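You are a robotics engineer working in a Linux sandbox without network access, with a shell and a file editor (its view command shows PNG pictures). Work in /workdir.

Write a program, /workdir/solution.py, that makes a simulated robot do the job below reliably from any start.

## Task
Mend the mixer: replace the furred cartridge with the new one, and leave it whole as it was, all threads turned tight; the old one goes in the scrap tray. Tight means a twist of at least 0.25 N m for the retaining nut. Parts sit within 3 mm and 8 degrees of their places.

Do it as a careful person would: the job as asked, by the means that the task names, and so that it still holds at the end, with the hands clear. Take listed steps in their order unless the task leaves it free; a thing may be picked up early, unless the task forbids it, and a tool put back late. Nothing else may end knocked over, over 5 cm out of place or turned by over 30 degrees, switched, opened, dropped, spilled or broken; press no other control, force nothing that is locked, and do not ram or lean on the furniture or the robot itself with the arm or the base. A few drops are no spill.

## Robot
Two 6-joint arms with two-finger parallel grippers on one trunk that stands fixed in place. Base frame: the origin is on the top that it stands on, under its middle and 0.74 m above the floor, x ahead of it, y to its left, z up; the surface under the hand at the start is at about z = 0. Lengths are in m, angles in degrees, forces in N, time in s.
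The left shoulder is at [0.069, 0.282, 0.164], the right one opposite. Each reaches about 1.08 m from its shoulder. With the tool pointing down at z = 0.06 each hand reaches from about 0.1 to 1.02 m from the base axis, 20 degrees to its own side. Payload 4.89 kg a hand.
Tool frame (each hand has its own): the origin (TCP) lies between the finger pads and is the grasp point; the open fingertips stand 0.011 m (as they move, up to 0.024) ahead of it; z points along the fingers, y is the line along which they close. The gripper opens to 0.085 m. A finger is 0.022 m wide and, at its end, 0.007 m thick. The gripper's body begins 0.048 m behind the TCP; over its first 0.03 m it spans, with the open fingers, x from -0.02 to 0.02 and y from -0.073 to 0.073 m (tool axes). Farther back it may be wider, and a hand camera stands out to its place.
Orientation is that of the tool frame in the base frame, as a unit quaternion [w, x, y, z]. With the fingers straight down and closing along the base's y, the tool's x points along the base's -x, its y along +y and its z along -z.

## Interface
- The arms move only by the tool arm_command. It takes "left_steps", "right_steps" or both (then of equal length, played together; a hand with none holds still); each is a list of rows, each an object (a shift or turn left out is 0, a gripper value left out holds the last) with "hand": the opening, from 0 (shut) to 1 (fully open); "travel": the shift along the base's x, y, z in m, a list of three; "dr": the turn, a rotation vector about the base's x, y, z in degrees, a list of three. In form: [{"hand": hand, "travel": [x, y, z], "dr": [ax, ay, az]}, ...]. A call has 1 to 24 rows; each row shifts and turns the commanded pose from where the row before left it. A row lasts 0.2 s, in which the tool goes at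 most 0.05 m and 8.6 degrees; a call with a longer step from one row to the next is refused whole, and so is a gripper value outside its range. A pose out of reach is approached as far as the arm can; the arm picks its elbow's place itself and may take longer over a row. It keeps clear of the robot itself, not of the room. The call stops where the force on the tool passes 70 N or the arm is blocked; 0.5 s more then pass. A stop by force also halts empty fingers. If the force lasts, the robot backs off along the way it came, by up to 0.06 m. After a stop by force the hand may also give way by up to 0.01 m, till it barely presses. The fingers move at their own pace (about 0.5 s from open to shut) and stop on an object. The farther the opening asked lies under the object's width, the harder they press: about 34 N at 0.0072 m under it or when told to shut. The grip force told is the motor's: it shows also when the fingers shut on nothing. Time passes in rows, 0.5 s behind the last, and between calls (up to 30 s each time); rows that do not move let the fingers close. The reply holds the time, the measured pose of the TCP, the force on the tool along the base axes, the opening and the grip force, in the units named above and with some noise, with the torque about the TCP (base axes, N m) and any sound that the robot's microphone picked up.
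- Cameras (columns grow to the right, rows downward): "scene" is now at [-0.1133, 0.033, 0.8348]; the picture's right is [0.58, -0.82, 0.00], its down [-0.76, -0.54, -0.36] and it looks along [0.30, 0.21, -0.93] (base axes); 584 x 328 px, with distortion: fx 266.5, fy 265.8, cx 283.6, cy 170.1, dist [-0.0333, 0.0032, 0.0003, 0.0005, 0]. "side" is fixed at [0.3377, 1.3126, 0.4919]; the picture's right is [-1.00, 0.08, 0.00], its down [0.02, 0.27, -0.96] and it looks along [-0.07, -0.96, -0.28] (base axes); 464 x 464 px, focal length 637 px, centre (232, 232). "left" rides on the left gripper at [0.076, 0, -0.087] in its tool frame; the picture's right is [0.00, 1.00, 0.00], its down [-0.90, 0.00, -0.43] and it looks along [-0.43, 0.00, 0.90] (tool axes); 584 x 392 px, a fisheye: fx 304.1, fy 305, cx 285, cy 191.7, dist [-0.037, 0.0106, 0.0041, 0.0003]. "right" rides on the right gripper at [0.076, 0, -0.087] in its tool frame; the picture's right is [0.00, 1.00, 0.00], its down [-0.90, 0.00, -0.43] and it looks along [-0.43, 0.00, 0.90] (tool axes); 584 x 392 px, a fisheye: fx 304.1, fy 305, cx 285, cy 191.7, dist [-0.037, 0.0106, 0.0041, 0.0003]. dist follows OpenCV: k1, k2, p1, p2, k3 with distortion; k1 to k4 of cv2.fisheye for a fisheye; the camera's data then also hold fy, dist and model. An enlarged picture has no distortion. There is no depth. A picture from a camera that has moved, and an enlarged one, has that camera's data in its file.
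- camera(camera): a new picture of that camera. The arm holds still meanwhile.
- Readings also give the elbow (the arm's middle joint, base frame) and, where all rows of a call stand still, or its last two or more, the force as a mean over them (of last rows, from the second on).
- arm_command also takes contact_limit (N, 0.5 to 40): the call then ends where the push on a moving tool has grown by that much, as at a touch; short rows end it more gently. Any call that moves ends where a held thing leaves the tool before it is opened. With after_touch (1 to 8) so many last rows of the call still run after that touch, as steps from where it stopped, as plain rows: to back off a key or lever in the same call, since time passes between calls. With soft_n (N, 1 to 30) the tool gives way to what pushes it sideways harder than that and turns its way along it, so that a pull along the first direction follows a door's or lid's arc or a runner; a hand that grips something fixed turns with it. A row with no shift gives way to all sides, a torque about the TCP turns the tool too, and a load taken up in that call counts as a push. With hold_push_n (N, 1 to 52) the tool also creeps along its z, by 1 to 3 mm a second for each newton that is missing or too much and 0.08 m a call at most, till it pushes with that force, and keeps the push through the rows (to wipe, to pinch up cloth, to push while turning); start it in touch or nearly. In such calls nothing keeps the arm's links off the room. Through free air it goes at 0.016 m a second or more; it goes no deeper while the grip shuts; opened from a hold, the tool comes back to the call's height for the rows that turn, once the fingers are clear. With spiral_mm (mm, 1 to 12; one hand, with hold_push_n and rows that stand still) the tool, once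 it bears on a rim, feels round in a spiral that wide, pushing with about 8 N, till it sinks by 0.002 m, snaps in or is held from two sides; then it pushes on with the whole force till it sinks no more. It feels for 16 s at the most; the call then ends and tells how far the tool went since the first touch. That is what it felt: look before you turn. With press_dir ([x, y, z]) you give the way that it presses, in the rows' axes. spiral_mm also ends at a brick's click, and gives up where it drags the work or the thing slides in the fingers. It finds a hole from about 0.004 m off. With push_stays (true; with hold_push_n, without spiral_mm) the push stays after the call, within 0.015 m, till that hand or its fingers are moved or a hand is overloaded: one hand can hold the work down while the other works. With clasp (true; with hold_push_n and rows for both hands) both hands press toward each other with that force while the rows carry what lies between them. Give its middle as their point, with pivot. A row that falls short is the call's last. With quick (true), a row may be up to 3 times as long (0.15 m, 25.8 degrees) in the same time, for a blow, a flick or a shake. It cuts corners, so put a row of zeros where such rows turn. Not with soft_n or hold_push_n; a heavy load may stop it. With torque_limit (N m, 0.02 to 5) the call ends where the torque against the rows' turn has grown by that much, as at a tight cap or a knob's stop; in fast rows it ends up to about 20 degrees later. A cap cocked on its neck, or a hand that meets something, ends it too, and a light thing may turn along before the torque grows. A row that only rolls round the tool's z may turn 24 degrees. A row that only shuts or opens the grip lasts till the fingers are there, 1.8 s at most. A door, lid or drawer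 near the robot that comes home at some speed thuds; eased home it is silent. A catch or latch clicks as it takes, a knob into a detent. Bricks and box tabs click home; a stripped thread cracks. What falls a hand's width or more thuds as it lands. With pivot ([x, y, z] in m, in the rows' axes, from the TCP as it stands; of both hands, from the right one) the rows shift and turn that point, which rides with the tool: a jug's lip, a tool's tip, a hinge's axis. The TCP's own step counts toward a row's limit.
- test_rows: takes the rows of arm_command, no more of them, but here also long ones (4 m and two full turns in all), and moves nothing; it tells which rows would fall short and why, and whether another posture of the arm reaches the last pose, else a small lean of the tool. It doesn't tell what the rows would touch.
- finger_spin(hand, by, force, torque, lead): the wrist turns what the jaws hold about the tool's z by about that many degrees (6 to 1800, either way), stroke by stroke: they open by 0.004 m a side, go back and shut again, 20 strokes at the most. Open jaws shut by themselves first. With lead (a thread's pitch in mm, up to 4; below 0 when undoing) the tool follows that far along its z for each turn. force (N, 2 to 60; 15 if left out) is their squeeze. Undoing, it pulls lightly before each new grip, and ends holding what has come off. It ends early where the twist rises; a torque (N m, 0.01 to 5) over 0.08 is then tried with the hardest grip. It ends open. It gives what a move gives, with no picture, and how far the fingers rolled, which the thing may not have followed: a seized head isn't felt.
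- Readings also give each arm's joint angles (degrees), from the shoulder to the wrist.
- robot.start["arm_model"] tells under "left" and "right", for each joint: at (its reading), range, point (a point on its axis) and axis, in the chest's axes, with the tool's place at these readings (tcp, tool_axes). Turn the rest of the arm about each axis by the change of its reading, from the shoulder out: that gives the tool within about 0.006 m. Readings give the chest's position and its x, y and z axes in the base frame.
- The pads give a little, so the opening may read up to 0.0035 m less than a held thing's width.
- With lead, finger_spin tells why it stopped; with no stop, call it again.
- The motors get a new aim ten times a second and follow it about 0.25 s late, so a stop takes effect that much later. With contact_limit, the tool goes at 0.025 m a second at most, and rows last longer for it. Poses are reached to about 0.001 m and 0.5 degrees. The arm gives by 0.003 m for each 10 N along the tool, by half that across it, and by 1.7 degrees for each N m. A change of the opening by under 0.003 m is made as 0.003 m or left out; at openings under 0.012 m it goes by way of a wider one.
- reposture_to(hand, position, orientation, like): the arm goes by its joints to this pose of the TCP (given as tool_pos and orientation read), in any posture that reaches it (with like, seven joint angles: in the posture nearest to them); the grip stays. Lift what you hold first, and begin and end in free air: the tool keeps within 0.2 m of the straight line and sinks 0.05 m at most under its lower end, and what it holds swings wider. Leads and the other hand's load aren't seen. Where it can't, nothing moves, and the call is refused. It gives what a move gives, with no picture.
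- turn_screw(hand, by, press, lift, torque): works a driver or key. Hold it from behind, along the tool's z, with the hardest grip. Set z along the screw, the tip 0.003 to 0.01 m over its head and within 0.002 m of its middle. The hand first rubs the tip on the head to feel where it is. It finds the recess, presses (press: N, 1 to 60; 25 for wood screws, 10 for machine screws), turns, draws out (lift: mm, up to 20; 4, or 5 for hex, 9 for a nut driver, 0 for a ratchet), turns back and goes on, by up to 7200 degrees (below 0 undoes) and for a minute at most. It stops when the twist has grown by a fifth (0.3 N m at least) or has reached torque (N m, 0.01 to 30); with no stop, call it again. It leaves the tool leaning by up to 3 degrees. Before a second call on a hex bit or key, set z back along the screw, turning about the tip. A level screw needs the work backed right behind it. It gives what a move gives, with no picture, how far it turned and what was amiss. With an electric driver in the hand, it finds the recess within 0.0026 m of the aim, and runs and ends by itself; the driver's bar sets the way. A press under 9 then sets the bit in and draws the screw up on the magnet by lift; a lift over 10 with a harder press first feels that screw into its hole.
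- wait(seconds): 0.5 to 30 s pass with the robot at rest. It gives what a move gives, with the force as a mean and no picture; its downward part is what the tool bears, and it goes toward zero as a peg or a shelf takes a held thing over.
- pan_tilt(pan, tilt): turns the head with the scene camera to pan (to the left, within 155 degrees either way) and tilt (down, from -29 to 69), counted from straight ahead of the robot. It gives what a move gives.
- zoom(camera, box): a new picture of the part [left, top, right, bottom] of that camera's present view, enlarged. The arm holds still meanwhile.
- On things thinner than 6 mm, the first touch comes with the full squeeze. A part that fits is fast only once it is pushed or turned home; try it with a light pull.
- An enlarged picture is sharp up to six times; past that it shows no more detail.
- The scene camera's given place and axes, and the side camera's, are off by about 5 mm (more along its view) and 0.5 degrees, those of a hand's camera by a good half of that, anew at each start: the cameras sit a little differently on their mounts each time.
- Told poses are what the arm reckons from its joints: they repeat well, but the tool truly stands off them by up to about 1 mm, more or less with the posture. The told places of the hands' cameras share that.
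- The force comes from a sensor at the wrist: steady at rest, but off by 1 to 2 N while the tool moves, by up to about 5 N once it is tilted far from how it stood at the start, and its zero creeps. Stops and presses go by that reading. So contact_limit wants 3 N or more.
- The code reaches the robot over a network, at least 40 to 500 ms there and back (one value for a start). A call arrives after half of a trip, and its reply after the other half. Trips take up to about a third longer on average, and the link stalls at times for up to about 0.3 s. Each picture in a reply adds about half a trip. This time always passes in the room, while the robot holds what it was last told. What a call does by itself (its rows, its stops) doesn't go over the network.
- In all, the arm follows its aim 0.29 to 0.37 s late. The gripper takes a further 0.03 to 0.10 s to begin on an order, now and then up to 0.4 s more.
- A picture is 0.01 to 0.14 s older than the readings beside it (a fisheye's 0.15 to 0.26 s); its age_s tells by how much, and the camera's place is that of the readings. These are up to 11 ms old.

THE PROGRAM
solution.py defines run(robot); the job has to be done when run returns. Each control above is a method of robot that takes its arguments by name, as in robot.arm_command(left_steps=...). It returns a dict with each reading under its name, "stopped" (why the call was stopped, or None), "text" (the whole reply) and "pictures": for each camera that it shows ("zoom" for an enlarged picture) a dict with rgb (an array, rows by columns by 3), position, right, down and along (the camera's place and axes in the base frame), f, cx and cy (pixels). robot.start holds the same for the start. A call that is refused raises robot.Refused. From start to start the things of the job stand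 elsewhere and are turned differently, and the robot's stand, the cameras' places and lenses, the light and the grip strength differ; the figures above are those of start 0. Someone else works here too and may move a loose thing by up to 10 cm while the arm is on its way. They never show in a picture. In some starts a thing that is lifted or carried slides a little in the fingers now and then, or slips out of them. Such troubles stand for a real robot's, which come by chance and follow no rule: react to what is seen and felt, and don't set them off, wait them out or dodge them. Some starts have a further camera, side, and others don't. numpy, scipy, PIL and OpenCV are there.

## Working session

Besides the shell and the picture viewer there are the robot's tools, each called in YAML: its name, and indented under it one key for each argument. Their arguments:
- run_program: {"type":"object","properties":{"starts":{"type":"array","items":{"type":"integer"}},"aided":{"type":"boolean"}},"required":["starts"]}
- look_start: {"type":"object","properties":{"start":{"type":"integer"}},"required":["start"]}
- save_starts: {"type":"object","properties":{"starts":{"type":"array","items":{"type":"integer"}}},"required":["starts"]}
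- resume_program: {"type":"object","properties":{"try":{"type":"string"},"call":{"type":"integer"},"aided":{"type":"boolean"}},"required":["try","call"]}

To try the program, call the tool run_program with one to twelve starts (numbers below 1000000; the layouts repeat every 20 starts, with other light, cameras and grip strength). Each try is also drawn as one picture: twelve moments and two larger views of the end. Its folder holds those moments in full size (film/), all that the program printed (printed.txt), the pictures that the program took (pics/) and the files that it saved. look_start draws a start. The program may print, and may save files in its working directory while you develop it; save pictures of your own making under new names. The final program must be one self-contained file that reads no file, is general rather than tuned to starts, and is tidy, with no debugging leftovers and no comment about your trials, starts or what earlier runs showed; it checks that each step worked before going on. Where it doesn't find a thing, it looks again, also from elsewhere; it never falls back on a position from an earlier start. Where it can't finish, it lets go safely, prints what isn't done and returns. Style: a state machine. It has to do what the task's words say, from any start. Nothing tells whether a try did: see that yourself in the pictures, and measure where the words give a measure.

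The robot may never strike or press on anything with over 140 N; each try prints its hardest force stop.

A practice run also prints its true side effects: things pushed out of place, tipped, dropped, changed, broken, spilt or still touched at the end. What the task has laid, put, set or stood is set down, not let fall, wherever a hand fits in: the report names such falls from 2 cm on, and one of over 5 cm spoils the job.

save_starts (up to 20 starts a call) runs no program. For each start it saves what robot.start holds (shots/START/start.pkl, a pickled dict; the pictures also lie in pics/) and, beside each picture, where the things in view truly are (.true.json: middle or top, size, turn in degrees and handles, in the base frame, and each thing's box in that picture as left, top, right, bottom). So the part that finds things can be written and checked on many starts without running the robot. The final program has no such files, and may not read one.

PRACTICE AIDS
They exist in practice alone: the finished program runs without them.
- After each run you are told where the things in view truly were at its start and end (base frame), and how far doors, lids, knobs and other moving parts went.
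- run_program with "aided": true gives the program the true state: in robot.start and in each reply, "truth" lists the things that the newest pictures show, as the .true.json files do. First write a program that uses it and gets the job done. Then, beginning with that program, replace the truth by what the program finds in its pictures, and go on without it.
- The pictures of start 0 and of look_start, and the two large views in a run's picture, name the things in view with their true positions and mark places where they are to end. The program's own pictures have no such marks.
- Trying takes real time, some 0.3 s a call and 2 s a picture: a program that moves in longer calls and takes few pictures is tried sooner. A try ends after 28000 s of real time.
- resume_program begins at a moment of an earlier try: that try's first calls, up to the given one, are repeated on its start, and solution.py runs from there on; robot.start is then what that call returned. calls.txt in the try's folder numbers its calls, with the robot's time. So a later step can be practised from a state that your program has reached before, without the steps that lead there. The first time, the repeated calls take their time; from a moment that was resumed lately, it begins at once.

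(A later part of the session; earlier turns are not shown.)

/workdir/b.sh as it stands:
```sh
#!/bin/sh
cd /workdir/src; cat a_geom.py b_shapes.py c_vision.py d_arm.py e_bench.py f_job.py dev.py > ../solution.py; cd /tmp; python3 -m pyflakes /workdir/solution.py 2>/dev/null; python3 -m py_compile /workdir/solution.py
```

```bash
cd /workdir && sed -n 282,360p src/f_job.py; cat src/e_bench.py src/dev.py; cat lg.sh tr.sh sm.sh inj.sh
```

```text
        rise = PITCH * np.clip(self.nut_open, 0, NUT_TURN) / 360
        goal = self.bench.seat(NUT) @ frame((0, 0, rise), yaw_of(arm.pose) - yaw_of(self.bench.mixer)) @ NUT.grasp.pose
        if again:
            arm.move(goal, rest=1)
            arm.close(NUT, NUT.grasp)
        else:
            self.take(arm, NUT, NUT.grasp, goal)

    def turn_nut(self, angle, pace=24, **options):
        """Turns the held nut along its thread; tells whether it has got stiff."""
        arm, start = self.right, self.right.roll(self.right.pose)
        stiff = arm.spin(angle, PITCH, pace, **options)
        self.nut_open += arm.roll(arm.pose) - start
        return stiff

    def unscrew(self):
        arm = self.right
        self.take_nut(-150)
        for stroke in range(8):
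            if self.nut_open > NUT_TURN - 200:
                arm.shift(0.0025)
                if arm.push > -4:
                    self.nut_open = NUT_TURN
                    return
                arm.shift(-0.0025)
            if stroke:
                self.take_nut(-150)
            else:
                self.turn_nut(24, 8)
            self.turn_nut(138 - arm.roll(arm.pose))
        raise Trouble("the nut does not come off")

    def screw(self):
        arm = self.right
        for _ in range(7):
            self.take_nut(138)
            brisk = np.clip(self.nut_open - 60, 0, 288)
            stiff = brisk > 0 and self.turn_nut(-brisk, torque_limit=0.25)
            if not stiff and brisk < 280:
                stiff = self.turn_nut(brisk - 288, 6, torque_limit=0.2)
            LOG('  screwed', round(self.nut_open), stiff, arm.twist, arm.push)  # dev
            for _ in range(12 * stiff):
                arm.play([row(turn=(0, 0, -2)), {}, {}])
                if abs(arm.twist) > TIGHT:
                    LOG('  tight', arm.twist)  # dev
                    return arm.release()
        raise Trouble("the nut does not get tight")

    # ---- states: each returns the next

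    def resume(self):
        """Goes on from where things are."""
        bench, right, part = self.bench, self.right, self.part
        LOG('==', part.name, self.steps[0][1] if self.steps else 'end', right.reading['time'], 'call', self.robot.n)  # dev
        if right.load in bench.mounted:
            right.release()
        if self.left.load:
            return self.lay_down
        if not self.parked:
            return self.park
        if not self.surveyed:
            return self.survey
        if not self.calibrated:
            return self.calibrate
        if not self.steps:
            return self.finish
        if right.load:
            return self.hand_over if right.grasp.turns and part is not OLD else self.lay_down
        if part in bench.mounted:
            return self.unfasten if self.dismantling else self.fasten
        if part not in bench.places:
            return self.search
        if not self.dismantling:
            return self.pick_up
        self.steps.pop(0)
        return self.resume

    def park(self):
        self.left.move(backed(self.left.pose, 0.04))
# ----------------------------------------------------------------------------- the table

TRAY_FLOOR, TRAY_RIM, PLATE_TOP, STEM_TOP = 0.004, 0.03, 0.0138, 0.168
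PLATE_BOX = corners((-0.08, 0.12), (-0.085, 0.085), (PLATE_TOP,))
CLUTTER = Prism(frame(), 0, 0, 0, 2, 0.05)      # whatever may lie on the table unseen


class Bench:
    """What is known of the table: the mixer with the parts on it, the trays, and the places of the loose parts."""

    def __init__(self, bases=()):
        self.mounted, self.places = [OLD, RING, NUT, DOME, LEVER], {}
        self.others = [Prism(frame([*base, 0]), 0, 0, 0, 0.08, 0.24) for base in bases]
        self.mixer = self.scrap = self.spares = self.table = self.skyline = None

    def survey(self, view):
        """Finds the mixer and the trays in a picture from the head; tells whether it did."""
        table = Map(view, 0.012)
        plate, blue = table.rectangle(0.5 * table.blue + 0.5 * (table.seen & ~table.wood), 0.18, 0.15)
        mixer, quality = best(fit([view], PLATE, plate @ frame(yaw=yaw) @ frame((-0.02, 0, 0)), (10, 10, 15, 0.1, 0.1, 5), 0.008)
                              for yaw in (0, 180))
        scrap, red = table.rectangle(table.red, 0.13, 0.12)
        spares, green = table.rectangle(table.green, 0.13, 0.12)
        LOG('survey', np.array([blue, quality, red, green]).round(2), mixer[:2, 3], round(yaw_of(mixer)))  # dev
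        if min(blue, quality, red, green) < 0.4:
            return False
        if not self.places:
            self.places[NEW] = frame([*spares[:2, 3], TRAY_FLOOR], 180)
        self.table, self.mixer, self.scrap, self.spares = table, level(mixer, 0), scrap, spares
        known = [Prism(pose, -half, half, half, 0, 0).distance(table.points) < 0.03
                 for pose, half in ((plate, 0.09), (scrap, 0.065), (spares, 0.065))]
        self.skyline = Skyline(table, ~table.wood & ~np.any(known, 0) & (table.xy[..., 0] > mixer[0, 3]))
        return True

    def seat(self, part):
        return self.mixer @ frame((0, 0, part.seat))

    def poses(self):
        return [(part, self.seat(part)) for part in self.mounted] + list(self.places.items())

    def on_seat(self, part, pose):
        """Whether the part is surely where it belongs; a seated new cartridge hides its lug."""
        off = inv(self.seat(part)) @ pose
        return (norm(off[:2, 3]) < 0.004 and -0.003 < off[2, 3] < part.play and lean_of(off) < 8
                and part is not NEW and (part is not LEVER or abs(yaw_of(off)) < 10))

    def in_scrap(self, part, pose):
        middle = apply(inv(self.scrap) @ pose, part.middle)
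        return np.abs(middle[:2]).max() < 0.048 and middle[2] < 0.045

    def prisms(self):
        things = [Prism(self.mixer, -0.07, 0.11, 0.075, 0, PLATE_TOP),      # plate
                  Prism(self.mixer, -0.029, 0.029, 0.029, 0.006, 0.033),    # bolts
                  Prism(self.mixer, 0, 0.105, 0, 0.018, 0.113),             # spout
                  Prism(self.mixer, 0, 0, 0, 0.027, 0.115),                 # body
                  Prism(self.mixer, 0, 0, 0, 0.021, 0.127)]                 # neck
        for tray, top in ((self.scrap, TRAY_RIM), (self.spares, 0.012)):
            things += [Prism(tray @ frame(yaw=yaw), 0.058, 0.065, 0.065, 0, top) for yaw in (0, 90, 180, 270)]
        return things + self.others + [prism for part, pose in self.poses() for prism in part.prisms(pose)]

    def obstacles(self):
        return [] if self.table is None else [self.skyline, *self.prisms()]

    def solids(self):
        """What may hide a part: the mixer, and the other parts on it and around it."""
        return placed(BODY, self.mixer) + [solid for part, pose in self.poses() for solid in placed(part.shape.solids, pose)]

    def way_out(self, point):
        """The level shift that takes a part at that point farthest from what stands around it."""
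        things = [self.skyline] + [thing for thing in self.prisms() if thing.top > point[2] - 0.008]
        ways = np.array([0.05 * frame(yaw=yaw)[:3, 0] for yaw in range(0, 360, 20)])
        room = sum(np.min([thing.distance(point + share * ways) for thing in things], 0) for share in (0.3, 0.6, 1))
        return ways[np.argmax(room)]

    def spots(self, part):
        """Places to put the part down, each with its cost: in the scrap tray, or on the bare table beyond the mixer."""
        if part is OLD:
            return [(10 * norm(shift), apply(self.scrap, shift) + (0, 0, TRAY_FLOOR))
                    for shift in corners((-0.02, 0, 0.02), (-0.02, 0, 0.02), (0,))]
        points, room = self.table.points[::4, ::4] * (1, 1, 0), self.table.clearance()[::4, ::4]
        for thing in self.prisms():
            room = np.minimum(room, thing.distance(points) + (0.01 if thing.top < 0.015 else -0.015))
        room = room - norm(part.outline[:, :2] - part.middle[:2], axis=1).max()
        cost = (norm(points - self.mixer[:3, 3], axis=-1) - 6 * np.minimum(room, 0.03) - 2 * np.minimum(room, 0.06)
                + 4 * np.maximum(0.12 - self.skyline.distance(points), 0) + 2 * np.maximum(-0.1 - points[..., 1], 0))
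        free = (room > 0.005) & (points[..., 0] > self.mixer[0, 3] + 0.03) & (points[..., 1] < 0.25)
        return list(zip(cost[free], points[free]))



# ======================================================================= development only
import pickle, traceback, time as _time
np.set_printoptions(precision=4, suppress=True, linewidth=170)
_LOG = []
_F = open('trace.txt', 'w')
_print = print
def print(*a):
    _print(*a); _print('#', *a, file=_F, flush=True)
def LOG(*a): _print('#', *a, file=_F, flush=True)
def TAG(view, tag, **k):
    view.meta.update(tag=tag, **k)
    with open('views.pkl', 'wb') as f: pickle.dump(_LOG, f)
_vinit = View.__init__
def _vi(self, picture, pose, blinds=()):
    _vinit(self, picture, pose, blinds)
    self.meta = dict(n=picture.get('n'), f=picture['f'], cx=picture['cx'], cy=picture['cy'], cam=pose, truth=picture.get('truth'), reading=_Proxy.last)
    _LOG.append(self.meta)
View.__init__ = _vi
class _Proxy:
    last = None
    def __init__(s, r):
        s._r = r; s.start = r.start; s.Refused = r.Refused; s.n = 0; s.seen = {}
    def __getattr__(s, name):
        def call(**k):
            r = globals()['INJECT'](s._r, k) if name == 'arm_command' and 'INJECT' in globals() else getattr(s._r, name)(**k); s.n += 1
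            side = 'left' if 'left_steps' in k else 'right'
            rows = k.get(side + '_steps')
            d = f'{s.n:4d} {name[:7]}'
            if rows:
                hands = [round(x['hand'] * 85, 1) for x in rows if 'hand' in x]
                d += f" {side[0]} n={len(rows)} d={(np.sum([x.get('travel', [0, 0, 0]) for x in rows], 0) * 1000).round(1)} r={np.sum([x.get('dr', [0, 0, 0]) for x in rows], 0).round(1)} {hands or ''}"
            d += ' ' + ' '.join(f'{a}={np.round(b, 2) if not isinstance(b, str) else b}' for a, b in k.items() if not a.endswith('steps'))
            if 'time' in r:
                _Proxy.last = {a: b for a, b in r.items() if a not in ('text', 'pictures', 'truth')}
                d += f" -> t={r['time']} p={r[side + '_tool_pos']} j6={r[side + '_joint angles'][-1]} F={r[side + '_force']} M={r[side + '_moment']} w={r[side + '_gripper_width']} g={r[side + '_gripper_force']}"
            if r.get('stopped'): d += f"\n        STOP {r['stopped']}"
            for ln in r.get('text', '').split('\n'):
                if ln and ln != 'taken' and not ln.startswith(('time:', 'left_', 'right_', 'chest', 'head pan', 'left joints', 'right joints')) and 'times; it has' not in ln and ln != r.get('stopped'): d += '\n        >> ' + ln[:200]
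            for p in (r.get('pictures') or {}).values(): p['n'] = s.n; p['truth'] = r.get('truth')
            for t in r.get('truth') or []:
                c = t.get('centre')
                if c is None or 'switch' in t['name']: continue
                key = (tuple(c), t.get('yaw'), t.get('tilt'))
                if s.seen.get(t['name']) != key: d += f"\n        true {t['name']} {c} yaw {t.get('yaw')} tilt {t.get('tilt')}"
                s.seen[t['name']] = key
            _print(d, file=_F, flush=True)
            return r
        return call
_run = run
def run(robot):
    p = _Proxy(robot)
    try: _run(p)
    except Exception:
        LOG(traceback.format_exc()[-700:]); print(traceback.format_exc().strip().split('\n')[-1])
        for c in ('right', 'scene'): p.camera(camera=c)
    with open('views.pkl', 'wb') as f: pickle.dump(_LOG, f)
#!/bin/sh
# compact log of a run: lg.sh run [pattern]
grep '^#' /workdir/runs/$1/trace.txt | grep -v '^#   mixer 1.0' | sed 's/^# *//; s/  */ /g; s/\[ /[/g; s/ \]/]/g' | awk '/^==/{printf "\n"} {printf "%s | ", $0} END{print ""}' | cut -c1-${2:-600}
#!/bin/sh
# only the lines of a run that concern troubles
/workdir/lg.sh $1 3000 | grep -E 'Trouble|lost |pinch|drag|give|Error|Not done|mended' | sed -E 's/changes \[.*\]\] lost at/at/; s/ \| (pull|rock|screwed|mixer) [^|]*//g; s/ \| (pull|rock|screwed|mixer) [^|]*//g; s/(seated|held|loose) ([0-9.]+) [^|]*/\1 \2 /g; s/ call [0-9]+//' | cut -c1-${2:-420}
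#!/bin/sh
# one line per run: forces, rises, lowest qualities
for r in /workdir/runs/$1*; do echo -n "$(basename $r): "; grep '^#' $r/trace.txt | sed 's/\[ */[/g' | awk '/^# ==/{st=$3; ph=$4} /^# +(pull|rock)/{f=-$3; if (f>m[st]) m[st]=f} /pressed/{for(i=1;i<=NF;i++) if ($i ~ /\]$/) p[st]=$(i+1); if ($0 !~ /snap/) ns=ns" NOSNAP-"st} /^# +tight/{t=$3} /^# +(seated|held|loose|lug|mixer|finish|scrap) /{if (!($2 in q) || $3<q[$2]) {q[$2]=$3; w[$2]=st}} /^# +seated/{if (ph=="on") {z=$6; sub(/\]/,"",z); rise[st]=z}} /^# cal/{c=$3} END{printf "pull %d %d press %d %d tight %s cal %s rise", m["lever"], m["dome"], p["lever"], p["dome"], t, c; for (k in rise) printf " %s%.1f", substr(k,1,2), rise[k]; printf " q"; for (k in q) printf " %s%.2f(%s)", substr(k,1,2), q[k], substr(w[k],1,2); print ns}'; done
#!/bin/sh
# inj.sh seed "LEVER, DOME,"
{ echo "_SEED=$1"; echo "_WHICH=lambda: ($2)"; cat /workdir/dev/inject.py; } | /workdir/x.sh
```

```bash
cd /workdir && cat src/a_geom.py src/b_shapes.py
```

```text
"""Replaces the cartridge of a basin mixer.

Poses are 4 x 4 matrices in the base frame.  A part's own frame stands in the middle of its
underside, z up and x toward its nose (spout, lug or handle).  Lengths are in m, angles in degrees.
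"""
import re
from collections import Counter, namedtuple
from contextlib import suppress

import cv2
import numpy as np
from numpy.linalg import inv, norm
from scipy.spatial.transform import Rotation

MM = 0.001


# ----------------------------------------------------------------------------- poses

def frame(position=(0, 0, 0), yaw=0.0, rotation=None):
    pose = np.eye(4)
    pose[:3, :3] = Rotation.from_euler("z", yaw, degrees=True).as_matrix() if rotation is None else rotation
    pose[:3, 3] = position
    return pose


def turned(vector):
    return frame(rotation=Rotation.from_rotvec(vector, degrees=True).as_matrix())


def nudge(x):
    """The pose change made of a shift in mm and a rotation vector."""
    return frame(np.asarray(x[:3]) * MM) @ turned(x[3:6])


def raised(pose, height):
    return frame((0, 0, height)) @ pose


def backed(pose, distance):
    """A tool pose drawn back along the fingers."""
    return pose @ frame((0, 0, -distance))


def level(pose, height):
    return frame([*pose[:2, 3], height], yaw_of(pose))


def apply(pose, points):
    return np.asarray(points) @ pose[:3, :3].T + pose[:3, 3]


def yaw_of(pose):
    """The turn about the upright of a standing part, or of a tool that points down or sideways."""
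    up = 1 if pose[2, 2] > 0.5 else -1
    return np.degrees(np.arctan2(pose[1, 0] - up * pose[0, 1], pose[0, 0] + up * pose[1, 1]))


def lean_of(pose):
    return np.degrees(np.arccos(np.clip(pose[2, 2], -1, 1)))


def wrapped(angle):
    return (angle + 180) % 360 - 180


def rotation_between(a, b):
    return Rotation.from_matrix(b[:3, :3] @ a[:3, :3].T).as_rotvec(degrees=True)


def alike(a, b, distance, angle):
    return norm((a - b)[:3, 3]) < distance and norm(rotation_between(a, b)) < angle


def corners(x, y, z):
    return np.array([(a, b, c) for a in x for b in y for c in z])


def grown(points, margin):
    return points + margin * np.sign(points - points.mean(0)) * (1, 1, 0)


def downward(position, yaw):
    """A tool pose with the fingers down and the camera toward yaw."""
    return frame(position, yaw) @ np.diag([1.0, -1.0, -1.0, 1.0])


# ----------------------------------------------------------------------------- shapes
# An edge is a list of rows: point, outward direction, tangent, and the tint that its inner side
# has more of than its outer side (ANY where every change of colour will do).

ANY, BLUE, RED, PALE, NOT_GREEN = (0, 0, 0), (-0.7, 0, 0.7), (0.8, -0.4, -0.4), (0.9, 0, -0.3), (0, -0.7, 0.7)


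def edge(points, outward, tangents, tint):
    return np.hstack([np.broadcast_to(np.asarray(a, float), (len(points), 3))
                      for a in (points, outward, tangents, tint)])


def circle(radius, z, tint=ANY, centre=(0, 0), count=60):
    angle = (np.arange(count) + 0.5) / count * 2 * np.pi
    radial = np.stack([np.cos(angle), np.sin(angle), 0 * angle], 1)
    return edge(radial * radius + [*centre, z], radial, np.cross([0, 0, 1], radial), tint)


def line(a, b, outward, tint=ANY, count=12):
    a, b = np.array(a, float), np.array(b, float)
    return edge(a + np.outer((np.arange(count) + 0.5) / count, b - a), outward, (b - a) / norm(b - a), tint)


def rectangle(x0, x1, half, z, tint=ANY, count=12):
    return np.vstack([line((x0, s * half, z), (x1, s * half, z), (0, s, 0), tint, count) for s in (-1, 1)]
                     + [line((x, -half, z), (x, half, z), (s, 0, 0), tint, count) for x, s in ((x0, -1), (x1, 1))])


def facing(rows, eye, sign=1):
    """The edges whose outer side faces the eye, or with sign -1 faces away from it."""
    return rows[sign * np.sum((eye - rows[:, :3]) * rows[:, 3:6], 1) > 0]


def rim(radius, z, up, eye):
    """The outline of a cylinder's upper end, or with up -1 of its lower end."""
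    return facing(circle(radius, z), eye, -up * np.sign(eye[2] - z))


def shoulder(radius, top, bend, eye):
    """The outline of a cylinder's rounded upper edge."""
    rows = circle(radius - bend, top - bend)
    aside, above = np.sum((eye - rows[:, :3]) * rows[:, 3:6], 1), eye[2] - rows[:, 2]
    slope = np.arctan2(above, aside) - np.sign(above) * np.arccos(bend / np.maximum(bend, np.hypot(aside, above)))
    rows[:, 3:6] = rows[:, 3:6] * np.cos(slope)[:, None] + np.outer(np.sin(slope), (0, 0, 1))
    rows[:, :3] += bend * rows[:, 3:6]
    return rows[slope > 0]


def flanks(radius, z0, z1, eye):
    """The outline of a cylinder's sides."""
    aside = np.arccos(radius / max(radius, np.hypot(*eye[:2])))
    count = int((z1 - z0) / 2.5 * np.hypot(*eye[:2]) / norm(eye)) + 1
    outward = [np.array([np.cos(a), np.sin(a), 0]) for a in np.arctan2(eye[1], eye[0]) + np.array([-aside, aside])]
    return np.vstack([line(out * radius + (0, 0, z0), out * radius + (0, 0, z1), out, ANY, count) for out in outward])


def bar(pose, half, eye):
    """The outline of a box."""
    arms, rows = pose[:3, :3].T * np.array(half)[:, None], []
    for along, one, other in (arms, arms[[1, 2, 0]], arms[[2, 0, 1]]):
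        for a, b in ((one, other), (one, -other), (-one, other), (-one, -other)):
            at = pose[:3, 3] + a + b
            if (a @ (eye - at) > 0) != (b @ (eye - at) > 0):
                rows.append(line(at - along, at + along, a / norm(a) + b / norm(b), ANY, int(norm(along) / 1.8) + 1))
    return np.vstack(rows)


def tube(radius, z0, z1, bore=-1.0):
    def inside(p):
        r = np.hypot(p[..., 0], p[..., 1])
        return (p[..., 2] > z0) & (p[..., 2] < z1) & (r < radius) & (r > bore)
    return inside


def block(x0, x1, y0, y1, z0, z1):
    return lambda p: np.all((p > (x0, y0, z0)) & (p < (x1, y1, z1)), axis=-1)


def placed(solids, pose):
    """The solids of a thing whose frame stands at pose."""
    back = inv(pose)
    return [lambda p, solid=solid: solid(apply(back, p)) for solid in solids]


def hidden(points, eye, solids):
    """Which of the points the solids hide from the eye."""
    way = eye - points
    reach = norm(way, axis=1, keepdims=True)
    steps = np.concatenate([np.arange(1.2, 20, 1.0), np.arange(20, 300, 3.0)]) * MM
    rays = points[:, None] + np.minimum(steps / reach, 0.85)[..., None] * way[:, None]
    return np.any([solid(rays).any(1) for solid in solids] + [np.zeros(len(points), bool)], axis=0)


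class Shape:
    """What a thing looks like: its edges as seen from an eye, and the solids that hide them (in mm)."""

    def __init__(self, edges, solids):
        self.edges = edges
        self.solids = [lambda p, solid=solid: solid(p / MM) for solid in solids]

    def visible(self, view, pose, whole=False):
        """The edges that the picture can show; with whole, all that the thing itself does not hide."""
        eye = apply(inv(pose), view.pose[:3, 3])
        edges = np.vstack(self.edges(eye / MM)) * np.repeat([MM, 1, 1, 1], 3)
        edges = edges[~hidden(edges[:, :3], eye, self.solids)]
        if whole:
            return edges
        points = apply(pose, edges[:, :3])
        return edges[~hidden(points, view.pose[:3, 3], view.blinds) & view.shows(view.pixels(points))]


def plate_edges(eye):
    return ([rectangle(-69.7, 109.7, 74.7, 13.8, BLUE, 30), rectangle(86, 102.2, 55.3, 13.8, PALE, 14)]
            + [circle(4.6, 32.3, PALE, (x, y), 12) for x in (-29, 29) for y in (-29, 29)])


def dots(z):
    return [circle(2.95, z, BLUE, (0, 6), 20), circle(2.95, z, RED, (0, -6), 20)]


def hub_edges(eye):
    return [shoulder(23.95, 24.2, 6.2, eye), rim(23.95, 2, -1, eye), flanks(23.95, 2, 17, eye), *dots(25.1)]


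def lever_edges(eye):
    return [*hub_edges(eye), bar(HANDLE, (36.3, 10.9, 3.1), eye), rectangle(-4.9, 4.9, 4.9, 0, count=4)]


def dome_edges(eye):
    from_below = [circle(26.25, -0.7), circle(24.65, -0.7), circle(13.5, 29.6)]
    from_above = [facing(circle(26.45, 0.1), eye), circle(13.5, 33.6)]
    return [shoulder(26.45, 36, 12.5, eye), flanks(26.45, 2, 20, eye), *(from_below if eye[2] < 0 else from_above)]


def nut_edges(eye):
    mouth = [circle(21, 0)] if eye[2] < 0 else []
    return [rim(23.4, 22.4, 1, eye), rim(23.4, 0.65, -1, eye), flanks(23.4, 2, 21, eye), circle(13.05, 22.65, count=48), *mouth]


def ring_edges(eye):
    return [rim(17.2, 7.95, 1, eye), rim(17.2, 0.95, -1, eye), rim(12.5, 7.1, -1, eye), rim(12.5, 1.35, 1, eye)]


def cartridge_edges(eye):
    return [rim(17.5, 0.5, -1, eye), flanks(17.5, 2, 29, eye), flanks(12, 31, 48, eye), circle(12, 49.4, count=48),
            rectangle(-4.5, 4.5, 4.5, 67.8, count=4)]


def old_edges(eye):
    return [rim(17.5, 30.2, 1, eye), *cartridge_edges(eye)]


def new_edges(eye):
    return [circle(17.55, 30.2, NOT_GREEN), circle(12, 30.2, PALE, count=48), *cartridge_edges(eye)]


def lugged_edges(eye):
    return [*new_edges(eye), line((19.5, -3, 22.2), (19.5, 3, 22.2), (1, 0, 0), PALE, 8),
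            *[line((19, s * 3.87, 23), (19, s * 3.87, 26), (0, s, 0), PALE, 6) for s in (-1, 1)]]


HANDLE = frame((54.5, 0, 23.35)) @ turned((0, -8, 0))
TAP = [tube(32, 30, 45), tube(28, 30, 150), block(0, 122, -18, 18, 70, 112)]
TOP = [tube(25, 150, 175.5), block(15, 96, -16, 16, 160, 188)]
CARTRIDGE = [tube(17.1, 1, 29.6), tube(11.6, 1, 48.6), block(-4.2, 4.2, -4.2, 4.2, 1, 67.2)]
PLATE = Shape(plate_edges, TAP)
WHOLE_MIXER = Shape(lambda eye: plate_edges(eye) + dots(176.3), TAP + TOP)
BODY = Shape(None, [tube(26, 14, 95), tube(26, 14, 113, 19.5), tube(20.5, 100, 126, 19), block(24, 120, -16, 16, 74, 110)]).solids
LUGGED = Shape(lugged_edges, CARTRIDGE)
LEVER_SOLIDS = [tube(23.3, 1.2, 20), *placed([block(-35, 35, -10, 10, -2.3, 2.3)], HANDLE)]
HUB = Shape(hub_edges, LEVER_SOLIDS)


# ----------------------------------------------------------------------------- the parts

FINGERTIP = 0.023   # how far the fingertips stand ahead of the TCP
LEEWAY = 0.016      # how much wider than a part the fingers open

# The tool's pose in the part's frame, the width between the fingers, how awkward the grasp is, and
# if the other hand is needed to set the part upright, the turns about its axis at which that can take it.
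Grasp = namedtuple("Grasp", "pose width cost turns")


def pinches(point, width, pitches, turns=(), rolls=(0,)):
    """Grasps across a point of a part (in mm), from these directions and to several depths."""
    ways = [frame(np.array(point) * MM) @ turned((roll, 0, 0)) @ turned((0, pitch, 0)) for roll in rolls for pitch in pitches]
    return [Grasp(way @ downward((0, 0, FINGERTIP - depth * MM), 0), width * MM, (8 - depth) / 40, turns if lean_of(way) > 35 else ())
            for way in ways for depth in (8, 5, 2, -1)]


def attitudes(leans, step):
    """The ways in which a round part may come to rest."""
    return [frame(yaw=yaw) @ turned((0, lean, 0)) for lean in leans for yaw in range(0, 360, step if lean % 180 else 360)]


class Part:
    """A part of the mixer, given in mm.  Its seat counts from the table, the other heights from its underside.

    grasp is how it is held for fitting; rests are the ways in which it may lie after a slip, and
    pinches the grasps that take it from there.
    """

    def __init__(self, name, shape, radius, height, seat, width, grip, rests, pinches, squeeze=10, play=3, swivel=0.01, sure=0.65, handle=()):
        self.name, self.shape, self.rests, self.pinches = name, shape, rests, pinches
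        self.radius, self.height, self.seat, self.squeeze, self.play = MM * np.array([radius, height, seat, squeeze, play])
        self.swivel, self.sure = swivel, sure
        self.grasp = Grasp(downward((0, 0, grip * MM), 0), width * MM, 0, ())
        self.box = MM * corners((-radius, radius), (-radius, radius), (0, height))
        self.outline = np.vstack([self.box, MM * np.reshape(handle, (-1, 3))])
        self.middle = (self.outline.min(0) + self.outline.max(0)) / 2
        self.extent = np.ptp(self.outline, axis=0).max() / 2

    def prisms(self, pose):
        flat, top = level(pose, 0), apply(pose, self.outline)[:, 2].max()
        return [Prism(flat, 0, 0, 0, self.radius, top), Prism(flat, 0, self.outline[:, 0].max(), 0.011, 0, top)][:1 + (self is LEVER)]

    def resting(self, attitude, place):
        """Its pose in that attitude, with its middle over the place and its lowest point at the place's height."""
        return frame(np.array(place) - np.r_[apply(attitude, self.middle)[:2], apply(attitude, self.outline)[:, 2].min()]) @ attitude


FROM_ABOVE, FROM_BELOW, ASLANT = (0, 15, -15, 30, -30), (180, 165, 195, 150, 210), (60, -60)
LEVER = Part("lever", Shape(lever_edges, LEVER_SOLIDS), radius=24, height=25, seat=151, width=48, grip=25.6, swivel=5, sure=0.48,
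             handle=corners((46, 69, 92), (-11, 11), (25,)).tolist() + corners((92,), (-11, 11), (32,)).tolist(),
             rests=[frame(yaw=yaw) @ turned((roll, 0, 0)) @ turned((0, 4 * (abs(roll) > 90), 0))
                    for roll in (0, 30, -30, 90, -90, 150, -150, 180) for yaw in range(0, 360, 8)],
             pinches=(pinches((50, 0, 22.7), 22, FROM_ABOVE[:3] + FROM_BELOW[:3], (0,), rolls=(0, 180))
                      + pinches((50, 0, 22.7), 7, (8, 188), (0,), rolls=(90, -90))))
DOME = Part("dome", Shape(dome_edges, [tube(25.8, 1, 25, 22)]), radius=26, height=33, seat=115, width=52, grip=28,
            rests=attitudes((0, 25, 45, 90, 155, 180), 20),
            pinches=pinches((0, 0, 13), 52, FROM_ABOVE + ASLANT) + pinches((0, 0, 13), 52, FROM_BELOW, (90, -90)))
NUT = Part("nut", Shape(nut_edges, [tube(22.8, 1, 21.5, 20)]), radius=24, height=22, seat=119, width=47, grip=24, play=6.5,
           rests=attitudes((0, 25, 45, 90, 155, 180), 20),
           pinches=pinches((0, 0, 11), 47, FROM_ABOVE + ASLANT) + pinches((0, 0, 11), 47, FROM_BELOW, (90, -90)))
RING = Part("ring", Shape(ring_edges, []), radius=17, height=8, seat=129, width=33, grip=24.5, squeeze=5,
            rests=attitudes((0, 25, 45, 90), 20), pinches=pinches((0, 0, 4), 33, FROM_ABOVE + ASLANT))
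OLD, NEW = (Part(name, Shape(edges, CARTRIDGE), radius=18, height=68, seat=99, width=24, grip=57, squeeze=5, swivel=3,
                 rests=attitudes((0, 25, 50, 70, 90), 15),
                 pinches=pinches((0, 0, 42), 24, FROM_ABOVE) + pinches((0, 0, 13), 35, (75, 90, 105, 120, -120), (0, 180)))
            for name, edges in (("old cartridge", old_edges), ("new cartridge", new_edges)))
```

```bash
cd /workdir && ./b.sh && cat src/c_vision.py
```

```text
# ----------------------------------------------------------------------------- seeing

class View:
    """An enlarged picture with the pose of its camera and the solids that stand in its way."""

    def __init__(self, picture, pose, blinds=()):
        self.rgb = cv2.GaussianBlur(picture["rgb"].astype(np.float32), (0, 0), 0.8)
        self.f, self.centre = picture["f"], np.array([picture["cx"], picture["cy"]])
        self.pose, self.blinds = pose, list(blinds)

    def pixels(self, points, pose=None):
        local = apply(inv(self.pose if pose is None else pose), points)
        return self.f * local[..., :2] / np.maximum(local[..., 2:], MM) + self.centre

    def shows(self, pixels):
        return np.all((pixels > 2) & (pixels < np.array(self.rgb.shape[1::-1]) - 3), axis=-1)

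    def colours(self, pixels):
        flat = pixels.reshape(-1, 2).astype(np.float32)
        padded = np.pad(flat, ((0, -len(flat) % 1024), (0, 0))).reshape(-1, 1024, 2)
        found = cv2.remap(self.rgb, padded, None, cv2.INTER_LINEAR, borderMode=cv2.BORDER_REPLICATE)
        return found.reshape(-1, 3)[:len(flat)].reshape(pixels.shape[:-1] + (3,))

    def scale(self, point):
        """Pixels to the metre at that point."""
        return self.f / apply(inv(self.pose), point)[2]


def camera_pose(picture):
    axes = np.array([picture["right"], picture["down"], picture["along"]]).T
    return frame(picture["position"], rotation=Rotation.from_matrix(axes).as_matrix())


def drawn(view, pose, edges):
    """Pixels, outward normals and tangents of the edges in the picture."""
    pixels = view.pixels(apply(pose, edges[:, :3]))
    along = view.pixels(apply(pose, edges[:, :3] + 0.1 * MM * edges[:, 6:9])) - pixels
    along /= norm(along, axis=1, keepdims=True) + 1e-12
    normals = along[:, ::-1] * [1, -1]
    out = view.pixels(apply(pose, edges[:, :3] + 0.1 * MM * edges[:, 3:6])) - pixels
    return pixels, normals * np.where(np.sum(normals * out, 1) < 0, -1, 1)[:, None], along


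def contrast(step, tint):
    """How strong an edge is whose inner side has that much more colour than its outer side."""
    return np.where(np.any(tint, -1), np.sum(step * tint, -1), norm(step, axis=-1) / np.sqrt(3))


def match(view, pose, edges, reach):
    """For each edge point the best edge of the picture within reach: pixel, normal, weight."""
    pixels, normals, along = drawn(view, pose, edges)
    far = max(3.0, reach * view.scale(apply(pose, edges[:, :3].mean(0))))
    offsets = np.arange(-np.ceil(far) - 1, np.ceil(far) + 1.1, 0.5)
    strips = (pixels[:, None, None] + offsets[:, None, None] * normals[:, None, None]
              + np.arange(-2, 3)[:, None] * along[:, None, None])
    profile = view.colours(strips).mean(2)
    strength = contrast(profile[:, :-4] - profile[:, 4:], edges[:, None, 9:12])
    before, here, after, offsets = strength[:, :-2], strength[:, 1:-1], strength[:, 2:], offsets[3:-3]
    peaks = (here >= before) & (here > after) & (here > 3)
    best = np.arange(len(edges)), np.argmax(peaks * here * np.exp(-(offsets / far) ** 2), 1)
    bend = np.minimum(before[best] - 2 * here[best] + after[best], -1e-6)
    shift = peaks[best] * (offsets[best[1]] + 0.25 * (before[best] - after[best]) / bend)
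    return pixels + shift[:, None] * normals, normals, peaks[best] * np.minimum(here[best] / 12, 1)


def fit(views, shape, pose, spread, reach, mount_spread=(1e-6,) * 6):
    """Lays the shape's edges on those of the pictures.

    spread tells how far the pose may be off along and about its own axes (mm, degrees), and
    mount_spread the same for the camera.  Returns the pose, the share of the edges that was
    found, and the change to the camera's pose.
    """
    sigma, x = np.concatenate([spread, mount_spread]), np.zeros(12)
    cameras = [view.pose for view in views]
    reaches = [reach * 0.6 ** k for k in range(12) if reach * 0.6 ** k > 0.8 * MM] + [0.8 * MM, 0.6 * MM]
    for reach in reaches:
        now, found = pose @ nudge(x), []
        for view, camera in zip(views, cameras):
            view.pose = camera @ nudge(x[6:])
            edges = shape.visible(view, now)
            if len(edges) < 12:
                return now, 0.0, np.eye(4)
            found.append((view, camera, edges[:, :3], view.scale(apply(now, edges[:, :3].mean(0))),
                          *match(view, now, edges, reach)))

        def misses(x):
            return np.concatenate([
                np.sum((view.pixels(apply(pose @ nudge(x), points), camera @ nudge(x[6:])) - pixels) * normals, 1) / scale
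                for view, camera, points, scale, pixels, normals, _ in found])

        strengths = np.concatenate([f[-1] for f in found])
        miss = misses(x)
        slopes = np.stack([(misses(x + 0.01 * unit) - miss) / 0.01 for unit in np.eye(12)], 1)
        for _ in range(4):
            weights = strengths / (1 + (miss / (0.35 * reach)) ** 2) ** 2 * 20 * len(views) / len(miss) / (0.1 * MM) ** 2
            step = -np.linalg.solve(slopes.T @ (weights[:, None] * slopes) + np.diag(sigma ** -2),
                                    slopes.T @ (weights * miss) + x / sigma ** 2)
            x, miss = x + step, miss + slopes @ step
    close = max(0.35 * MM, 0.7 / min(f[3] for f in found))
    return pose @ nudge(x), float(np.mean((strengths > 0) & (np.abs(miss) < close))), nudge(x[6:])


def ranked(fits):
    return sorted(fits, key=lambda found: -found[1])


def best(fits):
    """The pose and the quality of the best of these fits."""
    return ranked(fits)[0][:2]


def slope_field(view, tint, blur):
    """For each pixel the direction in which the tint grows; for ANY, that of the strongest change, its angle doubled."""
    smooth = cv2.GaussianBlur(view.rgb, (0, 0), blur)
    slope = (cv2.Sobel(smooth, -1, 1, 0) + 1j * cv2.Sobel(smooth, -1, 0, 1)) * blur / 8
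    if np.any(tint):
        slope = slope @ np.float32(tint)
        return slope / np.sqrt(np.abs(slope) ** 2 + 2.0 ** 2)
    return np.sum(slope ** 2, -1) / (np.sum(np.abs(slope) ** 2, -1) + 3 * 2.0 ** 2)


def search(view, shape, poses, half, step=1.5 * MM, tile=0.04):
    """Tries the shape at all level shifts of these poses, up to half either way; gives the best poses, best first."""
    blur = max(1.0, 0.6 * step * view.scale(poses[0][:3, 3]))
    tiles = int(np.ceil(half / tile))
    grid = np.arange(-half / tiles, half / tiles + step / 2, step)
    shifts = corners(grid, grid, (0,))
    local = (shifts @ view.pose[:3, :3]).astype(np.float32)
    middles = (np.arange(tiles) * 2 + 1) * half / tiles - half
    size, fields, found = np.array(view.rgb.shape[1::-1]), {}, []
    for pose in [frame(middle) @ pose for middle in corners(middles, middles, (0,)) for pose in poses]:
        edges = shape.visible(view, pose, whole=True)
        normals = drawn(view, pose, edges)[1] @ [1, 1j]
        points = apply(inv(view.pose) @ pose, edges[:, :3]).astype(np.float32) + local[:, None]
        pixels = np.rint(view.f * points[..., :2] / points[..., 2:] + view.centre).astype(int)
        pixels = np.clip(pixels, 0, size - 1)
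        score = np.zeros(len(shifts))
        for tint in map(tuple, np.unique(edges[:, 9:], axis=0)):
            if tint not in fields:
                fields[tint] = slope_field(view, tint, blur)
            these = np.all(edges[:, 9:] == tint, 1)
            wanted = -normals[these] if np.any(tint) else normals[these] ** 2
            score += np.real(fields[tint][pixels[:, these, 1], pixels[:, these, 0]] @ np.conj(wanted))
        found.append((frame(shifts[np.argmax(score)]) @ pose, score.max() / len(edges)))
    return [pose for pose, _ in ranked(found)]


def find(view, shape, poses, half, spread):
    """The pose of a thing that stands like one of the poses, shifted by up to half, and how well it fits."""
    return best(fit([view], shape, pose, spread, 0.002) for pose in search(view, shape, poses, half)[:4])


def locate(views, part, places, solids):
    """The pose of a part that lies near one of the places, in whatever attitude, and how well it fits."""
    swivel = 8 if part is LEVER else 0.01
    shifted, tilted, found = (6, 6, 6, 0.01, 0.01, swivel), (6, 6, 6, 8, 8, swivel), []
    poses = [part.resting(attitude, place) for attitude in part.rests for place in places]
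    for view in views:
        guesses = search(view, part.shape, poses, 0.04, 2.5 * MM)
        best_of_each_lean = {round(lean_of(pose)): pose for pose in reversed(guesses)}
        for pose in guesses[:5] + list(best_of_each_lean.values()):
            for spread in (shifted, tilted):
                found.append(fit(views, part.shape, fit([view], part.shape, pose, spread, 0.003)[0], spread, 0.004))
    found += [fit(views, part.shape, f[0], tilted, 0.0015) for f in ranked(found)[:8]]
    return best((pose, quality + 0.05 * (abs(pose[2, 2]) > 0.9999) - sunk(views[0], part.shape, pose, solids))
                for pose, quality, _ in found)


def sunk(view, shape, pose, solids):
    """Whether a shape at that pose would reach well into the solids or the table."""
    eye = apply(inv(pose), view.pose[:3, 3]) / MM
    points = apply(pose, np.vstack(shape.edges(eye) + shape.edges(eye * (-1, -1, 1)))[:, :3] * MM)
    around = points + corners((-MM, MM), (-MM, MM), (0,))[:, None]
    return np.mean(np.any([solid(around).all(0) for solid in solids] + [points[:, 2] < -0.003], 0)) > 0.03


def find_lug(view, pose):
    """The new cartridge's pose turned to where its pale lug shows, or None."""
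    bulk = placed([tube(0.0178, 0, 0.0305), tube(0.013, 0, 0.0505), tube(0.008, 0, 0.069)], pose) + view.blinds
    yaws = np.arange(0, 360, 3)
    points = np.array([apply(pose @ frame(yaw=yaw), (0.0195, 0, 0.0255)) for yaw in yaws])
    pale = np.where(hidden(points, view.pose[:3, 3], bulk), np.nan, view.colours(view.pixels(points)) @ (1, 0, 0))
    lug = np.mean([np.roll(pale, k) for k in range(-2, 3)], 0)
    beside = np.fmax(np.roll(pale, 7), np.roll(pale, -7))
    score = np.nan_to_num(lug - beside)
    return pose @ frame(yaw=yaws[np.argmax(score)]) if score.max() > 25 else None


class Map:
    """The table from above, as a picture shows it at one height, sorted by colour."""
    CELL = 0.004

    def __init__(self, view, height, x=(0.04, 0.76), y=(-0.46, 0.62)):
        self.points = np.stack(np.meshgrid(np.arange(*x, self.CELL), np.arange(*y, self.CELL), height, indexing="ij"), -1)[:, :, 0]
        self.xy, self.eye, pixels = self.points[..., :2], view.pose[:3, 3], view.pixels(self.points)
        self.seen, self.light = view.shows(pixels), np.log(view.colours(pixels) + 8)
        hue = self.light[..., [0, 2]] - self.light[..., [1]]
        warm = self.seen & (hue[..., 0] > 0.05) & (hue[..., 0] < 0.5) & (hue[..., 1] < -0.15)
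        red, blue = np.moveaxis(hue - (np.median(hue[warm], axis=0) if warm.sum() > 200 else (0.2, -0.33)), -1, 0)
        self.wood = self.seen & (np.abs(red) < 0.13) & (blue > -0.3) & (blue < 0.14)
        self.blue = self.seen & (blue - red > 0.6) & (blue > 0.35)
        self.red = self.seen & (red > 0.4) & (blue > 0.05)
        self.green = self.seen & (red < -0.3) & (blue < 0.4)

    def rectangle(self, mask, length, width):
        """The pose of the rectangle that the mask fills best while leaving its surround clear, and its score."""
        cells = int(np.hypot(length, width) / 2 / self.CELL) + 5
        grid = np.stack(np.meshgrid(*[np.arange(-cells, cells + 1) * self.CELL] * 2, indexing="ij"), -1)
        best = None, -1.0
        for yaw in range(0, 180, 4):
            beyond = np.max(np.abs(grid @ frame(yaw=yaw)[:2, :2]) - (length / 2, width / 2), -1)
            inner, surround = beyond < 0, (beyond > 0.002) & (beyond < 0.016)
            kernel = inner / inner.sum() - surround / surround.sum()
            score = cv2.filter2D(mask.astype(np.float32), -1, kernel.astype(np.float32), borderType=cv2.BORDER_REPLICATE)
            at = np.unravel_index(np.argmax(score), score.shape)
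            if score[at] > best[1]:
                best = frame([*self.xy[at], 0], yaw), float(score[at])
        return best

    def distance_from(self, mask):
        return cv2.distanceTransform(np.pad(~mask, 1).astype(np.uint8), cv2.DIST_L2, 5)[1:-1, 1:-1] * self.CELL

    def clearance(self):
        """How far each cell is from anything but bare table."""
        return self.distance_from(cv2.medianBlur(self.wood.astype(np.uint8), 3) == 0)

    def changes(self, before, solids):
        """The places that look most unlike they did before, but for what the solids hide."""
        change = self.light - before.light
        changed = self.seen & before.seen & (norm(change - np.median(change, axis=(0, 1)), axis=-1) > 0.3)
        changed[changed] = ~hidden(self.points[changed], self.eye, solids)
        weight, places = cv2.GaussianBlur(changed.astype(np.float32), (0, 0), 2.5), []
        while weight.max() > 0.15 and len(places) < 10:
            places.append(self.xy[np.unravel_index(np.argmax(weight), weight.shape)])
            weight[norm(self.xy - places[-1], axis=-1) < 0.04] = 0
        return places


class Prism(namedtuple("Prism", "pose x0 x1 half rounding top")):
    """Something that stands in the way: a rectangle with a rounded border, from the table up to top."""

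    def distance(self, points):
        x, y, _ = np.moveaxis(apply(inv(self.pose), points), -1, 0)
        return np.hypot(x - np.clip(x, self.x0, self.x1), np.maximum(np.abs(y) - self.half, 0)) - self.rounding

    def tops(self, points, margin):
        return np.where(self.distance(points) < margin, self.top, 0)


class Skyline:
    """The big things at the back of the table, each taken to rise like the leaning leaflet."""
    SLOPE, TOP = 2.75, 0.28

    def __init__(self, table, unknown):
        big = cv2.morphologyEx(unknown.astype(np.uint8), cv2.MORPH_OPEN, np.ones((19, 19), np.uint8)) > 0
        self.heights = big * np.minimum(self.SLOPE * Map.CELL * np.cumsum(big, 0), self.TOP)
        self.corner, self.room = table.xy[0, 0], table.distance_from(big)

    def cells(self, points):
        cells = np.rint((points[..., :2] - self.corner) / Map.CELL).astype(int)
        return tuple(np.moveaxis(np.clip(cells, 0, np.array(self.room.shape) - 1), -1, 0))

    def distance(self, points):
        return self.room[self.cells(points)]

    def tops(self, points, margin):
        around = corners((-margin, 0, margin), (-margin, 0, margin), (0,))
        return self.heights[self.cells(points + around[:, None])].max(0)


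def shortfall(points, things, margin, gap=0.0):
    """How much higher the points have to be to keep that gap over the table and over all things within the margin."""
    return np.max(np.max([np.zeros(len(points))] + [thing.tops(points, margin) for thing in things], 0) + gap - points[:, 2])
```

run_program:
  starts: [47,59,50]

```text
start 47: the program ran to its end; ended at 495 s after 321 calls; force stops 0; side effects: none; picture: runs/038_start47/film.png
truly, at the start (base frame, m): guest room mixer middle [0.223, 0.057, 0.064], turned -95.0 degrees; new cartridge middle [0.281, 0.402, 0.038], turned -75.0 degrees; dome cover middle [0.247, 0.055, 0.131], turned -95.0 degrees; tap lever middle [0.214, 0.058, 0.167], turned -95.0 degrees; scrap top [0.309, -0.146, 0.004], turned -56.0 degrees; plant bay light switch middle [0.46, -0.455, 0.344], turned to 18.0 degrees (shut 0.0, open 18.0); mixer leaflet middle [0.557, 0.447, 0.133], turned -94.0 degrees; scrap tray middle [0.309, -0.146, 0.015], turned -56.0 degrees
truly, at the end (base frame, m): guest room mixer middle [0.224, 0.056, 0.064], turned -95.0 degrees; new cartridge middle [0.246, 0.054, 0.133], turned -95.0 degrees; dome cover middle [0.247, 0.054, 0.131], turned -95.0 degrees; tap lever middle [0.214, 0.057, 0.167], turned -96.0 degrees; furred cartridge middle [0.306, -0.144, 0.038], turned -90.0 degrees; scrap top [0.309, -0.146, 0.004], turned -56.0 degrees; scrap tray middle [0.309, -0.146, 0.015], turned -56.0 degrees; plant bay light switch middle [0.46, -0.455, 0.344], turned to 18.0 degrees (shut 0.0, open 18.0); tape carton middle [0.26, -0.36, 0.021], turned -79.0 degrees
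truly, parts that move: plant bay light switch turns from 0 (shut) to 18 (open) degrees: 18 at the start, 18 to 18 on the way, 18 at the end; teal welcome box back wall turns from 90 (shut) to 0 (open) degrees: -0 at the start, -0 to -0 on the way, -0 at the end; teal welcome box front wall turns from 90 (shut) to 0 (open) degrees: -0 at the start, -0 to -0 on the way, -0 at the end; teal welcome box wall top turns from 90 (shut) to 0 (open) degrees: 0 at the start, 0 to 0 on the way, 0 at the end; teal welcome box lid turns from 90 (shut) to 0 (open) degrees: -0 at the start, -0 to -0 on the way, -0 at the end; teal welcome box inner wall turns from 90 (shut) to 0 (open) degrees: 0 at the start, 0 to 0 on the way, 0 at the end; teal welcome box left side turns from 90 (shut) to 0 (open) degrees: 0 at the start, 0 to 0 on the way, 0 at the end; teal welcome box left front ear turns from 90 (shut) to 0 (open) degrees: 0 at the start, 0 to 0 on the way, 0 at the end
Trouble: the ring has slipped from the fingers
The mixer is mended.

start 59: the program ran to its end; ended at 545 s after 307 calls; force stops 0; side effects: none; picture: runs/038_start59/film.png
truly, at the start (base frame, m): guest room mixer middle [0.204, 0.204, 0.064], turned -89.0 degrees; new cartridge middle [0.317, 0.392, 0.038], turned -104.0 degrees; dome cover middle [0.228, 0.205, 0.131], turned -89.0 degrees; tap lever middle [0.194, 0.204, 0.167], turned -89.0 degrees; scrap top [0.306, -0.184, 0.004], turned -66.0 degrees; spares tray middle [0.318, 0.392, 0.006], turned -104.0 degrees; mixer leaflet middle [0.524, 0.397, 0.133], turned -85.0 degrees
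truly, at the end (base frame, m): guest room mixer middle [0.205, 0.203, 0.064], turned -89.0 degrees; new cartridge middle [0.228, 0.204, 0.133], turned -90.0 degrees; dome cover middle [0.229, 0.204, 0.131], turned -89.0 degrees; tap lever middle [0.195, 0.203, 0.167], turned -90.0 degrees; furred cartridge middle [0.303, -0.183, 0.038], turned -90.0 degrees; scrap top [0.306, -0.184, 0.004], turned -66.0 degrees; scrap tray middle [0.306, -0.184, 0.015], turned -66.0 degrees; plant bay light switch middle [0.46, -0.455, 0.344], turned to 18.0 degrees (shut 0.0, open 18.0); tape carton middle [0.26, -0.36, 0.021], turned -79.0 degrees; shampoo miniature middle [0.0, -0.26, 0.009], turned -91.0 degrees
truly, parts that move: plant bay light switch turns from 0 (shut) to 18 (open) degrees: 18 at the start, 18 to 18 on the way, 18 at the end
Trouble: the fingers met something on their way to the new cartridge
The mixer is mended.

start 50: the program ran to its end; ended at 390 s after 281 calls; force stops 0; side effects: none; picture: runs/038_start50/film.png
truly, at the start (base frame, m): guest room mixer middle [0.187, 0.034, 0.064], turned -62.0 degrees; new cartridge middle [0.235, 0.283, 0.038], turned -88.0 degrees; dome cover middle [0.208, 0.045, 0.131], turned -62.0 degrees; tap lever middle [0.179, 0.029, 0.167], turned -62.0 degrees; scrap top [0.279, -0.214, 0.004], turned -74.0 degrees; plant bay light switch middle [0.41, -0.505, 0.344], turned to 18.0 degrees (shut 0.0, open 18.0); mixer leaflet middle [0.435, 0.408, 0.133], turned -89.0 degrees
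truly, at the end (base frame, m): guest room mixer middle [0.187, 0.032, 0.064], turned -63.0 degrees; new cartridge middle [0.207, 0.043, 0.133], turned -63.0 degrees; dome cover middle [0.208, 0.043, 0.131], turned -63.0 degrees; tap lever middle [0.178, 0.028, 0.167], turned -62.0 degrees; furred cartridge middle [0.278, -0.212, 0.038], turned -90.0 degrees; scrap top [0.279, -0.214, 0.004], turned -74.0 degrees; scrap tray middle [0.279, -0.214, 0.015], turned -74.0 degrees; plant bay light switch middle [0.41, -0.505, 0.344], turned to 18.0 degrees (shut 0.0, open 18.0); tape carton middle [0.21, -0.41, 0.021], turned -79.0 degrees
truly, parts that move: plant bay light switch turns from 0 (shut) to 18 (open) degrees: 18 at the start, 18 to 18 on the way, 18 at the end
The mixer is mended.
```

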